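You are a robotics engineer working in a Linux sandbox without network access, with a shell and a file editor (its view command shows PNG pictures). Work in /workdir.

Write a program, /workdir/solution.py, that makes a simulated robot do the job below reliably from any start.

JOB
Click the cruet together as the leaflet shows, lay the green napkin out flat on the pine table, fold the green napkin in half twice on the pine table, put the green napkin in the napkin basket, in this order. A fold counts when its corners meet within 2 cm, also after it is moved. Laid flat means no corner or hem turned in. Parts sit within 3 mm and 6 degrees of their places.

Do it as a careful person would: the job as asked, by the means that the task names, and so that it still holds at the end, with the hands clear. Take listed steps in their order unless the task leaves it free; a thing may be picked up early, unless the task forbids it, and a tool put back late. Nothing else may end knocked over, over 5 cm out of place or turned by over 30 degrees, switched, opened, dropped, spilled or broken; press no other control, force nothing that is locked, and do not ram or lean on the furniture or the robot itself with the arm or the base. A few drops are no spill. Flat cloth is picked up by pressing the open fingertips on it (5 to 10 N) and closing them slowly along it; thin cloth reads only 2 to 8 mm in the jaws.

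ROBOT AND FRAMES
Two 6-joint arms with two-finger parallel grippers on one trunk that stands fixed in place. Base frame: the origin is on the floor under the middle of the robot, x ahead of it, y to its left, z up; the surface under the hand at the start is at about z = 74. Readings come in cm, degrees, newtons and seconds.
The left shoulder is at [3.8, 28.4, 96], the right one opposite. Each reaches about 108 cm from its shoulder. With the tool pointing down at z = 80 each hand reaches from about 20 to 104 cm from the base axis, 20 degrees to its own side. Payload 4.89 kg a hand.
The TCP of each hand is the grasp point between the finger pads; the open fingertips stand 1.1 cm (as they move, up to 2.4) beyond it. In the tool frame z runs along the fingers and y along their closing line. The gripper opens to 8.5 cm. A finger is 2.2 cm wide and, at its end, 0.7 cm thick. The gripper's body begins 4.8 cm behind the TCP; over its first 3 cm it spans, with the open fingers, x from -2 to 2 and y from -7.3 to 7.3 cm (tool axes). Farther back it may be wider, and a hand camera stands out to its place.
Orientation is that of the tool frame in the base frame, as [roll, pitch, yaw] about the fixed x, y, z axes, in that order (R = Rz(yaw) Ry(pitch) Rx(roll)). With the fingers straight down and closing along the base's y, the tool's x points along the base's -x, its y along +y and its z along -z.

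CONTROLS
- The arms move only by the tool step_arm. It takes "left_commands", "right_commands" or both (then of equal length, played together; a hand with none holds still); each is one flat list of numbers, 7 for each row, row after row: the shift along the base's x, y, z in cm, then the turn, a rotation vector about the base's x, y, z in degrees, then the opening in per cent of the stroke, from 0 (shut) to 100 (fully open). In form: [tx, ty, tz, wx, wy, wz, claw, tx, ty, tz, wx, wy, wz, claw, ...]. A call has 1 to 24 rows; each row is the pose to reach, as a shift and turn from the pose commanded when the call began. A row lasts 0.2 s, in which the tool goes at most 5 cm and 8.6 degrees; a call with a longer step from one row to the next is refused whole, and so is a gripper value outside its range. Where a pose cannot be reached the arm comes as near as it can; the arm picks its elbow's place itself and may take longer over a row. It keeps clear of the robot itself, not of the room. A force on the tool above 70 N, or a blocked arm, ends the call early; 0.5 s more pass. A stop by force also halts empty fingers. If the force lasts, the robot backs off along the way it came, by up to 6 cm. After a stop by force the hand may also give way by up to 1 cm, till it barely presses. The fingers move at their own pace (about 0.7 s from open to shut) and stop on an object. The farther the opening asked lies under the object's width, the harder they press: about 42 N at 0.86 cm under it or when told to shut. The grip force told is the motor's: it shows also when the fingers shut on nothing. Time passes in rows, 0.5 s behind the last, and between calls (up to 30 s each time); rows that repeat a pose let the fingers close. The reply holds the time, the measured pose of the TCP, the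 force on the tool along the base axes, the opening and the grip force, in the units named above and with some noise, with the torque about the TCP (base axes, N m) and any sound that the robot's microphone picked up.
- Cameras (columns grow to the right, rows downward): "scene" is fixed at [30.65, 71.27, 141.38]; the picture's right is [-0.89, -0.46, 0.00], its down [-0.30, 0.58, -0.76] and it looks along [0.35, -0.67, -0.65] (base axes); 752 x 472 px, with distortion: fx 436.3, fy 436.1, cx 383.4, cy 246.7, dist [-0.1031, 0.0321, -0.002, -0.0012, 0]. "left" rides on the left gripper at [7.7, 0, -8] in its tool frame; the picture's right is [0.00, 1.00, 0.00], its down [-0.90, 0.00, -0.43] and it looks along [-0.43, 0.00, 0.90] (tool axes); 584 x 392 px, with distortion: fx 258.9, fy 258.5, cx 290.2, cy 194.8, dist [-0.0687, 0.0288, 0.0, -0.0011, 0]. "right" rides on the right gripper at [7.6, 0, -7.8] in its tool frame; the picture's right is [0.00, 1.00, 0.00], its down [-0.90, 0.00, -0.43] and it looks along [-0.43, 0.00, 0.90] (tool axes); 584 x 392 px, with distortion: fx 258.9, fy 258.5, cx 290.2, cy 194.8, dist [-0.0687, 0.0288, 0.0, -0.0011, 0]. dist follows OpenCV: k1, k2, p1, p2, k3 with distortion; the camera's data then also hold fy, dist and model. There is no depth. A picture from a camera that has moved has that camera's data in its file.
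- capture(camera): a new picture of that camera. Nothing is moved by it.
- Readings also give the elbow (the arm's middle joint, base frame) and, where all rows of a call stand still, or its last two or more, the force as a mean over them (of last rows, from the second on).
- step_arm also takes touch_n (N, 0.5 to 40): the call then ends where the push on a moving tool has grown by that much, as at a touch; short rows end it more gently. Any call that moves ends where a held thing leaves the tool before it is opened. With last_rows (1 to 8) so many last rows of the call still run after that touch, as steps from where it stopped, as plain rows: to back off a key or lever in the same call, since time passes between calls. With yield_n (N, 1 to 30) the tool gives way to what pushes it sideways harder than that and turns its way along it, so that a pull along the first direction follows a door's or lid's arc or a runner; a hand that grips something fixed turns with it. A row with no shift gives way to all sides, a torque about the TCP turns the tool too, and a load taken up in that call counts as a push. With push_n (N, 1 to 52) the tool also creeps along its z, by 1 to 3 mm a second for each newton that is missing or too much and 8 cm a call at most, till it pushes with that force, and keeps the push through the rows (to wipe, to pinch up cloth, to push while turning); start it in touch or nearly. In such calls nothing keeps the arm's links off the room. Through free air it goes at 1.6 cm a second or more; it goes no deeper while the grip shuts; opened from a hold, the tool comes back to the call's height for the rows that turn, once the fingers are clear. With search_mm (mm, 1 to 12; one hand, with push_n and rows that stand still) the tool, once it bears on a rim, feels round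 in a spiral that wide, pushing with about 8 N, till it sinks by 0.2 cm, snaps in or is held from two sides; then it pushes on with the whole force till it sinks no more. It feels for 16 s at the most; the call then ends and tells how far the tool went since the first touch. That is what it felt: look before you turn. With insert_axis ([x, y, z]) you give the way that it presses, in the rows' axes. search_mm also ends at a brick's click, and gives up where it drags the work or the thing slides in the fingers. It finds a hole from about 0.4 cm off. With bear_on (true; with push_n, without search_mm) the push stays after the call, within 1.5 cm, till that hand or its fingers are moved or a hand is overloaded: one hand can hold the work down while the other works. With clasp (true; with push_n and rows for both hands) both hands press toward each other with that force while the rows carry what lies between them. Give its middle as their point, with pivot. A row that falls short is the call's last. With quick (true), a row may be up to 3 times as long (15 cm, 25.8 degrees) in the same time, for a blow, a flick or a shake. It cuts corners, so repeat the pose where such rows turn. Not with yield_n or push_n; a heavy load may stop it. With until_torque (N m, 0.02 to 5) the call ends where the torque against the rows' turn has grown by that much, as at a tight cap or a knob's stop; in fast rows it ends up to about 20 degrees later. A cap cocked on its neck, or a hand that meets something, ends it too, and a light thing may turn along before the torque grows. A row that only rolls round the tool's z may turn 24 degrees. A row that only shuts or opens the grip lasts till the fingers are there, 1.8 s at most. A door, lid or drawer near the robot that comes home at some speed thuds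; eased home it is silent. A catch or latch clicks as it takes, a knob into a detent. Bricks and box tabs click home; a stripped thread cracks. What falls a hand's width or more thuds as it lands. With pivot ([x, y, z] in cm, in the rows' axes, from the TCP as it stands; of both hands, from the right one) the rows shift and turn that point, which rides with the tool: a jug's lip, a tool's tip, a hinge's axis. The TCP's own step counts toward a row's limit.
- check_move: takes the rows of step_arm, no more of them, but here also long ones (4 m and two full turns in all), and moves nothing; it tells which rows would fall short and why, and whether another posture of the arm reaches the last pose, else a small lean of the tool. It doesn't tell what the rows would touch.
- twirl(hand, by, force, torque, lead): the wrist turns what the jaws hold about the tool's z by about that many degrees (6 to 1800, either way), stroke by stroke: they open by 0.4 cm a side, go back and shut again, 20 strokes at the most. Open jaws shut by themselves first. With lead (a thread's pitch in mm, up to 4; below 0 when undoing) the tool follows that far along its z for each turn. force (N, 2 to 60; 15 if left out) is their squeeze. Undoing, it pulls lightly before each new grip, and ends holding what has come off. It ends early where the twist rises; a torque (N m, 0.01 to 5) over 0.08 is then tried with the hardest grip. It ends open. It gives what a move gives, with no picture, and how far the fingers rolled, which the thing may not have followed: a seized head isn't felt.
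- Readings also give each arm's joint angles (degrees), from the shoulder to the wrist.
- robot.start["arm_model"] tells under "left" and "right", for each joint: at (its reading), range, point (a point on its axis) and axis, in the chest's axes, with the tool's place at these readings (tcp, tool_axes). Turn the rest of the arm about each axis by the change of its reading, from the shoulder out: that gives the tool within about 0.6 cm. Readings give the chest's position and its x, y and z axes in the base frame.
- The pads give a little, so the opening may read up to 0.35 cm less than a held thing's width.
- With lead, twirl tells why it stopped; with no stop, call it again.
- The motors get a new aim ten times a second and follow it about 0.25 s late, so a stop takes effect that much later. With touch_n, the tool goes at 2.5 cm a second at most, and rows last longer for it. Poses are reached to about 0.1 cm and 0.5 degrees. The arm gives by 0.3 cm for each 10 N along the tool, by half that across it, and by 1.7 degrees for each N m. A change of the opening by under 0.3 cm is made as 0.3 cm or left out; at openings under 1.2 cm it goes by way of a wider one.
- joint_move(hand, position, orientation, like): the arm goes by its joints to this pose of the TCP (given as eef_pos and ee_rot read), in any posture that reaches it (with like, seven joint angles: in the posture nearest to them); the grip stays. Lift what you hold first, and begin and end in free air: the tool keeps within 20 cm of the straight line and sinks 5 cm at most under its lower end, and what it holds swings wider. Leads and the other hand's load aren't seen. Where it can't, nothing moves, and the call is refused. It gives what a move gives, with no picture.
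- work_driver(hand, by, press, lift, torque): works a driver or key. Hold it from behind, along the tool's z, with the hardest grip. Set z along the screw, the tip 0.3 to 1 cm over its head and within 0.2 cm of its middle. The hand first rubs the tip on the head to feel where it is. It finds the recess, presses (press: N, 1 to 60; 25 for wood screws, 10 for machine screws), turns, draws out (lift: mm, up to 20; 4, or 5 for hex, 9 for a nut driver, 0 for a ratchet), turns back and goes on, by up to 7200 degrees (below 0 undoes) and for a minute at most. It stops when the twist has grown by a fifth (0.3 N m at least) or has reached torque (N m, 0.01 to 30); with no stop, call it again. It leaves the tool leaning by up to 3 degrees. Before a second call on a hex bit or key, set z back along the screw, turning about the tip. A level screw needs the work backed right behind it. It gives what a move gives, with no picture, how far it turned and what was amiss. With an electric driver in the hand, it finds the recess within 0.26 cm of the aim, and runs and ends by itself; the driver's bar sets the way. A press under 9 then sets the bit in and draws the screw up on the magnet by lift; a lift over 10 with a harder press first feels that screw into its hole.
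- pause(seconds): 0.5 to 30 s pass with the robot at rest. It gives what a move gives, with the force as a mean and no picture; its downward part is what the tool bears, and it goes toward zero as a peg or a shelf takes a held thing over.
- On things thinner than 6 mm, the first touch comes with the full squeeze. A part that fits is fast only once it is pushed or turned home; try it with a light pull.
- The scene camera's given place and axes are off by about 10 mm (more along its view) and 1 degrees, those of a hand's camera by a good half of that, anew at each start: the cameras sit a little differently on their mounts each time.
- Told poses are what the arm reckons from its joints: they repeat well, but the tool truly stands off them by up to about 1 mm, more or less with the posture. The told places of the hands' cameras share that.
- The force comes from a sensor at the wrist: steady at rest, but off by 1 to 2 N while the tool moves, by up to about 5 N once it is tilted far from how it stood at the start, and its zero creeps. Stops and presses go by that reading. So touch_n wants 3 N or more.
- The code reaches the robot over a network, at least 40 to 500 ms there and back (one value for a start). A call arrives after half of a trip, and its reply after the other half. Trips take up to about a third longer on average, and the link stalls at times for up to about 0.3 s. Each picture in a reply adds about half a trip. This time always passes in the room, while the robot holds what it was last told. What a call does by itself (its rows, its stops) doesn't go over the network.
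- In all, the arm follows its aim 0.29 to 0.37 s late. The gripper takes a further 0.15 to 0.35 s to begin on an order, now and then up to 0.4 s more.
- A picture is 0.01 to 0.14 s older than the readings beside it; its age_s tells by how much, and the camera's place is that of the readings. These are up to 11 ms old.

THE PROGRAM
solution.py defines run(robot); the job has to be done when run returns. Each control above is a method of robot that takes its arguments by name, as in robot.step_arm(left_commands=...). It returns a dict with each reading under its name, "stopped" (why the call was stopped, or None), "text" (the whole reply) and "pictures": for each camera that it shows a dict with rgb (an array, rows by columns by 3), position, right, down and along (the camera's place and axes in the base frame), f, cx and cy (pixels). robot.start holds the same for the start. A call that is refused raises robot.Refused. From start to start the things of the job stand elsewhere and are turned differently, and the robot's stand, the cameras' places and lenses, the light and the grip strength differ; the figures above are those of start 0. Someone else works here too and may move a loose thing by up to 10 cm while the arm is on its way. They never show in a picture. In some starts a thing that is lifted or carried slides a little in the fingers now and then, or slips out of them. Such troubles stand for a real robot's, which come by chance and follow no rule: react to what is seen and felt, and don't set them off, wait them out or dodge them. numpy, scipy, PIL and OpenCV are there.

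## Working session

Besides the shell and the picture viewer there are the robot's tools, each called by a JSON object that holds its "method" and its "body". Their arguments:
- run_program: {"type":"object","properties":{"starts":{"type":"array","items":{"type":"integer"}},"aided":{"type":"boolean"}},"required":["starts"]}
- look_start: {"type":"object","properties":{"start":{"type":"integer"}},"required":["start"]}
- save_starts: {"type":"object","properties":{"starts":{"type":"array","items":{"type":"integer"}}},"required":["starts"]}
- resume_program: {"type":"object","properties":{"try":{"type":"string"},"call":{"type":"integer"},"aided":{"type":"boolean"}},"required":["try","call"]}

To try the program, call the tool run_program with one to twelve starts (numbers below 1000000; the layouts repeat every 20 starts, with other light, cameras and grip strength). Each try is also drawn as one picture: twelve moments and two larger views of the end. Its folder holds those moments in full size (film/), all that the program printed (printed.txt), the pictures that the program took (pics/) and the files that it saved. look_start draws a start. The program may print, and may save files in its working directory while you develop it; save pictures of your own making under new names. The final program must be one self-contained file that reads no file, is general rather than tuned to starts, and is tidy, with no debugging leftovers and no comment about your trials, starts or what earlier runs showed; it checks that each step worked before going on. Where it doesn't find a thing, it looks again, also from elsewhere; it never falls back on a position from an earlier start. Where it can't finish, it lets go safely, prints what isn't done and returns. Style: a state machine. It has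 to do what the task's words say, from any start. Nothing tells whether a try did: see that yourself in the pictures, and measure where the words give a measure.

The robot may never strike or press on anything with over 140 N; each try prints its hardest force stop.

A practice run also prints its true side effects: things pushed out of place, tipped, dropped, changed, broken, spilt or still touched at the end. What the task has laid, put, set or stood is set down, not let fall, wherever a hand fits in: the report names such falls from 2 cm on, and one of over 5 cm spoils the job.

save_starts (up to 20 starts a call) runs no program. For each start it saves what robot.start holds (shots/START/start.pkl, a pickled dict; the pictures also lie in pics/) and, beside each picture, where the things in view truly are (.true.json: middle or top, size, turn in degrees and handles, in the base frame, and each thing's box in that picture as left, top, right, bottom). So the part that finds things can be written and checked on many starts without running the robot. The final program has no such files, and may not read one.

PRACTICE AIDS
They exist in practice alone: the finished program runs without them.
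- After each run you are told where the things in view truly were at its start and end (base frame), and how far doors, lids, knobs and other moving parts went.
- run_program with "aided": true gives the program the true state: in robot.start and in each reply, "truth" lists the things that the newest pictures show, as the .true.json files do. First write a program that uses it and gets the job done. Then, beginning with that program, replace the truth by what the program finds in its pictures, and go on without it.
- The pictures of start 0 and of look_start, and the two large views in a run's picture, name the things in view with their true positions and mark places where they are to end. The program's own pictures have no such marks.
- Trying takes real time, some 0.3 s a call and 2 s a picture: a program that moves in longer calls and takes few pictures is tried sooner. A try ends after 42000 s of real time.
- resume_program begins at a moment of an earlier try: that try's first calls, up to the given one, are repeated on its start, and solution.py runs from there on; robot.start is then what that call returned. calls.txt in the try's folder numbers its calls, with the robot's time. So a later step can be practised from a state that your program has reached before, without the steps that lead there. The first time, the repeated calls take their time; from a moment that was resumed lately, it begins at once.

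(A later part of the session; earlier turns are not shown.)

```bash
cd /workdir && ls && wc -l src/*.py
```

```text
pics
runs
shots
solution.py
src
start0
tools
v
    59 src/00_head.py
   224 src/10_rig.py
   161 src/20_view.py
   202 src/30_scene.py
   231 src/40_cruet.py
   160 src/50_cloth_vision.py
   162 src/60_cloth.py
   228 src/70_napkin.py
   199 src/90_main.py
   121 src/dev_base.py
    35 src/x0.py
    28 src/x1.py
    79 src/x10.py
   113 src/x11.py
    15 src/x12.py
    27 src/x13.py
    26 src/x14.py
    16 src/x15.py
     5 src/x16.py
    58 src/x17.py
    12 src/x18.py
    14 src/x19.py
    33 src/x2.py
    21 src/x20.py
    21 src/x21.py
    21 src/x22.py
    19 src/x23.py
    23 src/x24.py
    60 src/x3.py
    23 src/x4.py
    25 src/x5.py
    25 src/x6.py
    59 src/x7.py
    20 src/x8.py
    44 src/x9.py
    25 src/xb.py
    13 src/xl.py
    18 src/xr.py
    51 src/xs.py
  2676 total
```

```bash
cd /workdir && cat src/00_head.py src/10_rig.py
```

```text
"""Click the cruet together, lay the napkin flat, fold it twice and put it in the basket.

Lengths are in cm, angles in degrees and forces in N, all in the robot's base frame.
"""
from collections import Counter, namedtuple
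from itertools import combinations, permutations, product

import cv2
import numpy as np
from scipy import ndimage
from scipy.optimize import least_squares
from scipy.spatial import cKDTree
from scipy.spatial.transform import Rotation

LOG = open('log.txt', 'w')  # DEV
def log(*a): print(*[np.round(x, 2).tolist() if isinstance(x, (np.ndarray, float)) else x for x in a], file=LOG, flush=True)  # DEV
TRUTH = {}  # DEV

TABLE = 74.0
HANDS = ('left', 'right')
SIDE = {'left': 1, 'right': -1}
WIDE = 8.5
UP = np.array([0.0, 0.0, 1.0])


class Trouble(Exception):
    """A step cannot be finished."""


def unit(v):
    v = np.asarray(v, float)
    return v / max(np.linalg.norm(v), 1e-9)


def norm(v):
    return float(np.linalg.norm(v))


def heading(degrees):
    return np.array([np.cos(np.radians(degrees)), np.sin(np.radians(degrees))])


def bearing(v):
    return float(np.degrees(np.arctan2(v[1], v[0])))


def across(v):
    """The plane vector v, turned a quarter to the left."""
    return np.array([-v[1], v[0]])


def at(xy, z):
    return np.array([xy[0], xy[1], z], float)


def wrap(degrees, period=360):
    return (degrees + period / 2) % period - period / 2


# ---------------------------------------------------------------- arms

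Pose = namedtuple('Pose', 'pos rot opening', defaults=(None, None, None))


def down(yaw=0.0, pitch=0.0, lean=(0.0, 0.0)):
    """Fingers down. At yaw 0 they close along y with the camera toward the robot. A positive
    pitch swings them toward the camera's side; lean swings them toward the base's x and y."""
    turn = Rotation.from_rotvec([lean[1], -lean[0], 0], degrees=True)
    return (turn * Rotation.from_euler('yz', [pitch, yaw], degrees=True)).as_matrix() @ np.diag([-1.0, 1, -1])


def yaw_of(rot):
    return wrap(bearing(rot[:2, 1]) - 90)


def yaw_closing(direction, near=0.0):
    """The yaw nearest to `near` at which the fingers close along the direction."""
    return near + wrap(bearing(direction) - 90 - near, 180)


def tip(opening):
    """How far the fingertips stand beyond the TCP; they swing on an arc as they close."""
    return float(np.sqrt(5.715 ** 2 - (opening / 2 - 0.6) ** 2) - 3.3)


def reach_margin(hand, pos, rot):
    """How much the arm has to spare before it is stretched out."""
    wrist = pos - 24.2 * rot[:, 2] - [6.0, 42.0 * SIDE[hand], 96.0]
    radial = np.sqrt(max(wrist[0] ** 2 + wrist[1] ** 2 - 12.7 ** 2, 1.0))
    outward = heading(bearing(wrist) + SIDE[hand] * np.degrees(np.arctan2(12.7, radial)))
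    link = unit([-rot[2, 2], rot[:2, 2] @ outward])
    return 81.6 - norm(np.array([radial, wrist[2]]) - 10.0 * link)


def within_reach(hand, pose):
    """The pose, drawn toward the shoulder as far as the arm needs."""
    pos = np.array(pose.pos, float)
    while reach_margin(hand, pos, pose.rot) < 1.5:
        pos += unit([6.0, 42.0 * SIDE[hand], 96.0] - pos) * [1, 1, 0]
    return pose._replace(pos=pos)


def clearance(pos, yaw, opening, posts):
    """The least gap between a hand that points down and upright posts, given as (place, radius, top)."""
    half = opening / 2
    blocks = ((-1.1, 1.1, half + 0.8, -tip(opening)), (-1.4, 1.4, half + 2.2, 0.3),
              (-2.0, 2.0, max(half + 3.2, 6.3), 3.8), (-4.5, 4.5, 4.5, 6.5), (2.0, 10.5, 3.5, 5.0))
    if not posts:
        return np.inf
    places, radius, top = (np.array(column, float) for column in zip(*posts))
    x, y = ((places - pos[:2]) @ down(yaw)[:2, :2]).T
    return min(np.maximum(np.hypot(np.clip(x, back, front) - x, np.maximum(np.abs(y) - side, 0)) - radius,
                          pos[2] + low - top).min() for back, front, side, low in blocks)


def hand_gap(left, right):
    """The least gap between the two hands at these poses; each hand is taken as a cluster of balls."""
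    clusters = []
    for pos, rot, opening in (left, right):
        half = opening / 2
        jaw = np.array([(0, half + 0.4, 1.0, 1.2), (0, half + 1.2, -1.5, 1.5),
                        (0, max(4.4, half + 1.2), -4.5, 2.0), (0, max(4.4, half + 1.2), -7.5, 2.0)])
        body = [(0, 0, -9, 4.2), (0, 0, -14, 4.4), (0, 0, -19, 4.5), (0, 0, -24, 5.5), (8.3, 0, -9.3, 2.8), (5, 0, -11, 2)]
        balls = np.vstack([jaw, jaw * [1, -1, 1, 1], body])
        clusters.append((pos + balls[:, :3] @ rot.T, balls[:, 3]))
    (a, radii_a), (b, radii_b) = clusters
    return float((np.linalg.norm(a[:, None] - b, axis=-1) - radii_a[:, None] - radii_b).min())


class Rig:
    """Both arms, moved along absolute poses."""

    ROW = 0.2
    TRAVEL = TABLE + 18
    GIVE = 0.02

    def __init__(self, robot):
        self.robot = robot
        self.reply = robot.start
        if 'left_eef_pos' not in self.reply: self.reply = robot.pause(seconds=0.5)  # DEV
        self.aim = {h: Pose(*self.measured(h), 0.0 if self.grip(h) > 5 else self.width(h)) for h in HANDS}
        self.unsure = set()
        self.heard = ''
        self.mount = {h: np.zeros(6) for h in HANDS}
        self.wood = {h: np.zeros(3) for h in HANDS}
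        self.note(robot.start)  # DEV

    def note(self, o):  # DEV
        t = o.get('truth') or []  # DEV
        TRUTH.update({x['name']: x for x in (t['things'] if isinstance(t, dict) else t)})  # DEV

    def measured(self, hand):
        rot = Rotation.from_euler('xyz', self.reply[hand + '_ee_rot'], degrees=True).as_matrix()
        return np.array(self.reply[hand + '_eef_pos']), rot

    def pos(self, hand):
        return self.measured(hand)[0]

    def force(self, hand):
        return np.array(self.reply[hand + '_ft_force'])

    def width(self, hand):
        return self.reply[hand + '_gripper_width']

    def grip(self, hand):
        return self.reply[hand + '_grasp_force']

    def move(self, paths, speed=20.0, hold=0, jaw_speed=None, **options):
        """Lead the hands together through their lists of poses; a field left out stays as it is.
        Returns None, or why the move ended early."""
        rows = self._rows(paths, speed, jaw_speed)
        rows = rows or [{h: self.aim[h] for h in paths}]
        rows += [rows[-1]] * hold
        self.heard = ''
        gaps = [hand_gap(*(row.get(h, self.aim[h]) for h in HANDS)) for row in [self.aim] + rows]
        if min(gaps) < min(0, gaps[0] - 0.1):
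            log('TOO CLOSE', min(gaps), [p.pos for p in rows[-1].values()])  # DEV
            return 'the hands would meet'
        for first in range(0, len(rows), 24):
            reason = self._play(rows[first:first + 24], options)
            if reason:
                return reason
        return None

    def go(self, hand, pos=None, rot=None, opening=None, **options):
        return self.move({hand: [Pose(pos, rot, opening)]}, **options)

    def shift(self, hands, step, opening=None, **options):
        hands = [hands] if isinstance(hands, str) else hands
        return self.move({h: [Pose(self.aim[h].pos + step, None, opening)] for h in hands}, **options)

    def go_exactly(self, hand, pos, rot=None, opening=None, speed=15.0):
        """Move through free air and take out what error is left."""
        reason = self.go(hand, pos, rot, opening, speed=speed, hold=2)
        if not reason and norm(self.pos(hand) - pos) > 0.025:
            self.aim[hand] = self.aim[hand]._replace(pos=self.pos(hand))
            reason = self.go(hand, pos, hold=1)
        return reason

    def travel(self, goals, above=TRAVEL, **options):
        """Bring hands to their poses by way of a safe height, turning the wrist through its middle."""
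        paths = {}
        for hand, goal in goals.items():
            now = self.aim[hand]
            rot = now.rot if goal.rot is None else goal.rot
            far = norm((goal.pos - now.pos)[:2]) > 2 or Rotation.from_matrix(rot @ now.rot.T).magnitude() > 0.1
            first, last = (at(pos, max(pos[2], above * far)) for pos in (now.pos, goal.pos))
            half = Rotation.from_matrix([now.rot, rot]).mean().as_matrix()
            if abs(yaw_of(rot) - yaw_of(now.rot)) > 150:
                half = down((yaw_of(rot) + yaw_of(now.rot)) / 2)
            way = Pose(first, now.rot), Pose((first + last) / 2, half, goal.opening), Pose(last, rot)
            paths[hand] = [within_reach(hand, pose) if far else pose for pose in way] + [Pose(goal.pos)]
        return self.move(paths, speed=24.0, **{'hold': 1, **options})

    def park(self, *hands):
        goals = {h: Pose(np.array([48.0, 52.0 * SIDE[h], 106.0]), down(), WIDE) for h in hands}
        goals = {h: goal for h, goal in goals.items() if norm(goal.pos - self.aim[h].pos) > 1}
        if goals:
            self.travel(goals, hold=0)

    def view(self, hand, target, distance, yaw=0.0, pitch=25.5):
        """A picture of the target with the hand open and empty."""
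        pose = within_reach(hand, camera_pose(target, distance, yaw, pitch))
        self.travel({hand: pose._replace(opening=WIDE)})
        return self.look(hand)

    def look(self, camera):
        reply = self.robot.capture(camera=camera)
        self.note(reply)  # DEV
        log('   pic', self.robot._n, camera)  # DEV
        return View(reply['pictures'][camera], self.mount[camera], self.wood[camera], self.width(camera),
                    holding=self.grip(camera) > 3)

    def _rows(self, paths, speed, jaw_speed):
        rows, last = [], {h: self.aim[h] for h in paths}
        for poses in zip(*paths.values()):
            goal = {h: Pose(*(old if new is None else new for old, new in zip(last[h], pose)))
                    for h, pose in zip(paths, poses)}
            step = {h: np.asarray(goal[h].pos, float) - last[h].pos for h in paths}
            turn = {h: Rotation.from_matrix(goal[h].rot @ last[h].rot.T).as_rotvec(degrees=True) for h in paths}
            jaws = {h: goal[h].opening - last[h].opening for h in paths}
            count = max(max(norm(step[h]) / (speed * self.ROW), norm(turn[h]) / 8.0,
                            abs(jaws[h]) / (jaw_speed * self.ROW) if jaw_speed else 0.0) for h in paths)
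            count = int(np.ceil(max(count, max(abs(change) for change in jaws.values()) > 0) - 1e-6))
            for share in np.arange(1, count + 1) / count:
                rows.append({h: Pose(last[h].pos + share * step[h],
                                     Rotation.from_rotvec(share * turn[h], degrees=True).as_matrix() @ last[h].rot,
                                     last[h].opening + jaws[h] * (share if jaw_speed else 1.0)) for h in paths})
            last = goal
        return rows

    def _play(self, rows, options):
        commands = {}
        for hand in rows[0]:
            flat, base = [], self.aim[hand]
            for pos, rot, opening in (row[hand] for row in rows):
                turn = Rotation.from_matrix(rot @ base.rot.T).as_rotvec(degrees=True)
                flat += [*(pos - base.pos), *turn, np.clip(100 * opening / WIDE, 0, 100)]
            commands[hand + '_commands'] = [float(x) for x in flat]
        self.reply = self.robot.step_arm(**commands, **options)
        reason = self.reply['stopped']
        self.heard += ' '.join(line for line in self.reply['text'].split('\n') if line.startswith('heard'))
        for hand, goal in rows[-1].items():
            pos, rot = self.measured(hand)
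            force = self.force(hand)
            loaded = norm(force) > 3
            yielded = pos - self.GIVE * force * loaded
            turned = np.degrees(Rotation.from_matrix(rot @ goal.rot.T).magnitude()) > 3
            short = norm(yielded - goal.pos) > 1.2 or turned
            if self.reply['stopped'] or short or 'push_n' in options:
                goal = Pose(yielded, rot if turned else goal.rot, goal.opening)
                self.unsure.add(hand)
                if short and not reason and 'push_n' not in options:
                    reason = 'fell short'
            elif hand in self.unsure and not loaded:
                goal = goal._replace(pos=pos)
                self.unsure.discard(hand)
            self.aim[hand] = goal
        o = self.reply; extra = [l[:160] for l in o['text'].split('\n') if not l.startswith(('left', 'right', 'chest', 'time', 'stopped', 'stops so'))]  # DEV
        log(f"#{self.robot._n} t={o['time']}", *[f"{h[0]} {o[h+'_eef_pos']} F{o[h+'_ft_force']} w{o[h+'_gripper_width']} g{o[h+'_grasp_force']}" for h in rows[0]], ' '.join(options), (reason or '')[:75], extra or '')  # DEV
        return reason
```

```bash
cd /workdir && cat src/60_cloth.py
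```

```text
# ---------------------------------------------------------------- hands on cloth

# still: the way from the point to the finger that stays where it is while the other one closes, or zero.
# tilt: a lean along the closing line, for fingertips that stand on different heights.
Pinch = namedtuple('Pinch', 'point yaw span still tilt', defaults=(4.6, np.zeros(2), np.zeros(2)))


def tips_offset(rot, opening):
    """From the TCP to the middle of the fingertips, at the height of their lowest edge."""
    return tip(opening) * rot[:, 2] - 1.1 * abs(rot[2, 0]) * UP


def reaching(hand, point, yaw, lean=(0.0, 0.0), opening=None, level=False):
    """The pose with the fingertips at a point, leaning away from the shoulder as far as the arm needs.
    With level, it leans for that only so that both fingertips stay equally high."""
    outward = unit(point[:2] - [6.0, 42.0 * SIDE[hand]])
    if level:
        outward = heading(yaw) * np.sign(heading(yaw) @ outward)
    for extra in range(0, 41, 2):
        rot = down(yaw, lean=lean + extra * outward)
        pose = Pose(point - tips_offset(rot, opening or 0.0), rot, opening)
        if reach_margin(hand, pose.pos, rot) > 1.5:
            break
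    return pose


def lean_apart(hand, line, yaw):
    """Hands that are close together lean apart, and to their own sides where one stands behind the other."""
    needed = 12.8 + 0.8 * abs(across(heading(yaw)) @ unit(line))
    behind = np.clip((abs(unit(line)[0]) - 0.8) / 0.15, 0, 1) * np.clip((27 - norm(line)) / 4, 0, 1)
    return -SIDE[hand] * (np.array([0, 12 * behind]) + 4.5 * max(needed - norm(line), 0) * unit(line))


def pinch_poses(pinches, height):
    line = sum(SIDE[h] * p.point for h, p in pinches.items()) * (len(pinches) == 2)
    leans = {h: heading(p.yaw) * (heading(p.yaw) @ lean_apart(h, line, p.yaw)) + p.tilt for h, p in pinches.items()}
    return {h: reaching(h, at(p.point, height), p.yaw, leans[h], p.span, level=True) for h, p in pinches.items()}


class Hands:
    """Pinches cloth with one hand or both, and carries it by the line between them."""

    def __init__(self, rig):
        self.rig = rig
        self.pinches = {}

    def holding(self, least=0.025):
        return [h for h in HANDS if least < self.rig.width(h) < 1.9 and self.rig.grip(h) > 3.5]

    def tips(self, hand):
        pos, rot, opening = self.rig.aim[hand]
        return pos + tips_offset(rot, opening)

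    def come_over(self, pinches, floor):
        """Bring the fingertips over their points, the hands closing in from both sides."""
        rig, middle = self.rig, np.mean([p.point for p in pinches.values()], 0)
        rig.park(*(h for h in HANDS if h not in pinches))
        apart = {h: p._replace(point=p.point + 7 * unit(p.point - middle)) for h, p in pinches.items()}
        high = {h: within_reach(h, pose) for h, pose in pinch_poses(apart, floor + 12).items()}
        return (rig.travel(high, above=floor + 14, hold=0)
                or rig.move({h: [pose] for h, pose in pinch_poses(pinches, floor + 5).items()}, speed=14, hold=1))

    def take(self, pinches, force=7, floor=TABLE, settle=2):
        """Press the open fingertips on the cloth and close them along it. Returns whether all hands hold it."""
        rig, self.pinches = self.rig, dict(pinches)
        todo = [] if self.come_over(pinches, floor) else list(pinches)
        for _ in range(3):
            if not todo:
                break
            poses = pinch_poses(self.pinches, floor + 0.8)
            rig.move({h: [poses[h]] for h in todo}, speed=2.5, touch_n=8)
            if max(self.tips(h)[2] for h in todo) > floor + 2.6:
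                break
            rig.move({h: [Pose()] for h in todo}, hold=settle, push_n=force)
            rig.move({h: [Pose(rig.aim[h].pos + at(p.still * (p.span - 0.55) / 2, 0), None, 0.55)]
                      for h, p in self.pinches.items() if h in todo}, jaw_speed=3.0, push_n=force)
            log('STAGE1', {h: (rig.width(h), rig.grip(h)) for h in todo})  # DEV
            rig.move({h: [Pose(opening=0.0)] for h in todo})
            rig.move({h: [Pose(rig.pos(h) + 0.8 * UP)] for h in todo}, speed=5, hold=2)
            self.regrip([h for h in todo if rig.width(h) > 0.1 and rig.grip(h) < 10])
            log('PINCH', {h: rig.width(h) for h in todo}, [rig.grip(h) for h in todo])  # DEV
            todo = [h for h in todo if h not in self.holding(0.11)]
            if not todo:
                self.find_line()
                return True
            for h in todo:
                p = self.pinches[h]
                self.pinches[h] = p._replace(point=p.point + 0.55 * p.still, span=min(p.span + 1.1, 7.5))
            rig.move({h: [Pose(opening=self.pinches[h].span), pose] for h, pose in pinch_poses(self.pinches, floor + 3).items()
                      if h in todo}, speed=6, hold=2)
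        self.let_go(list(pinches))
        return False

    def regrip(self, hands):
        """Close on the gathered ridge anew: only a first touch on something thin comes with the full squeeze."""
        if hands:
            log('REGRIP', {h: (self.rig.width(h), self.rig.grip(h)) for h in hands})  # DEV
            for opening in (1.4, 0.55, 0.0):
                self.rig.shift(hands, 0.05 * UP, opening, hold=3)

    def find_line(self):
        self.hands = self.holding()
        ends = np.array([self.tips(h) for h in self.hands])
        line = (ends[0] - ends[-1])[:2]
        self.centre, self.height, self.half = ends.mean(0)[:2], ends[0, 2] - TABLE, norm(line) / 2
        self.angle = wrap(bearing(line) - 90) + 90 if self.half else yaw_of(self.rig.aim[self.hands[0]].rot)
        self.turns = {h: wrap(yaw_of(self.rig.aim[h].rot) - self.angle + 90) - 90 for h in self.hands}

    def lead(self, stations, lean=(0.0, 0.0), **options):
        """Move the held line through stations: its middle, its height over the table and its bearing.
        Returns whether it got there with the cloth still in all hands."""
        paths = {h: [] for h in self.hands}
        for centre, height, angle in stations:
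            count = 1 + int(abs(angle - self.angle) / 15)
            for share in np.arange(1, count + 1) / count:
                middle, level, turn = (old + share * (np.asarray(new) - old) for old, new in
                                       ((self.centre, centre), (self.height, height), (self.angle, angle)))
                arm = self.half * heading(turn)
                for h in self.hands:
                    paths[h].append(reaching(h, at(middle + SIDE[h] * arm, TABLE + level), turn + self.turns[h],
                                             lean + lean_apart(h, 2 * arm, turn + self.turns[h])))
            self.centre, self.height, self.angle = np.asarray(centre, float), height, angle
        reason = self.rig.move(paths, **options)
        return self.holding() == self.hands and (not reason or 'touch_n' in options)

    def stretch(self, length):
        """Turn the fingers to close along the held line, and draw it just taut."""
        rig, here = self.rig, [(self.centre, self.height, self.angle)]
        self.turns = dict.fromkeys(HANDS, -90.0)
        if not self.lead(here, hold=2):
            return False
        self.half = max(length / 2, self.half)
        held = self.lead(here, speed=1.5, touch_n=2.5)
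        pull = (rig.force('right') - rig.force('left'))[:2] @ heading(self.angle) / 2
        self.half = norm(self.tips('left') - self.tips('right')) / 2 - 0.1 - 0.05 * max(pull, 0)
        log('STRETCH', 2 * self.half, pull)  # DEV
        return held

    def unpinch(self):
        """Set the fingertips down, open them outward along the line and sweep what was pinched up flat."""
        rig = self.rig
        outward = {h: at(SIDE[h] * heading(self.angle), 0) for h in HANDS}
        rig.move({h: [Pose(rig.aim[h].pos + (TABLE + 0.45 - self.tips(h)[2]) * UP)] for h in HANDS}, speed=6)
        rig.move({h: [Pose()] for h in HANDS}, hold=2, push_n=6)
        spans = {h: min(self.pinches[h].span + 1.0, 7.0) for h in HANDS}
        rig.move({h: [Pose(rig.aim[h].pos + outward[h] * span / 2, None, span)] for h, span in spans.items()},
                 jaw_speed=3.0, hold=1, push_n=6)
        rig.move({h: [reaching(h, at(self.tips(h), TABLE + 0.5), yaw_of(rig.aim[h].rot), opening=span, level=True)]
                  for h, span in spans.items()}, speed=5)
        rig.move({h: [Pose(rig.aim[h].pos + (span + 0.5) * outward[h])] for h, span in spans.items()}, speed=2.5, touch_n=14)
        self.rise(HANDS)

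    def let_go(self, hands, opening=2.0, onward=(0.0, 0.0)):
        self.rig.move({h: [Pose(opening=max(opening, self.rig.aim[h].opening))] for h in hands}, hold=2)
        self.rise(hands, onward)

    def rise(self, hands, onward=(0.0, 0.0)):
        rig = self.rig
        rig.move({h: [Pose(rig.pos(h) + at(onward, 1.0)), within_reach(h, rig.aim[h]._replace(pos=rig.pos(h) + at(onward, 8)))]
                  for h in hands}, speed=10)
```

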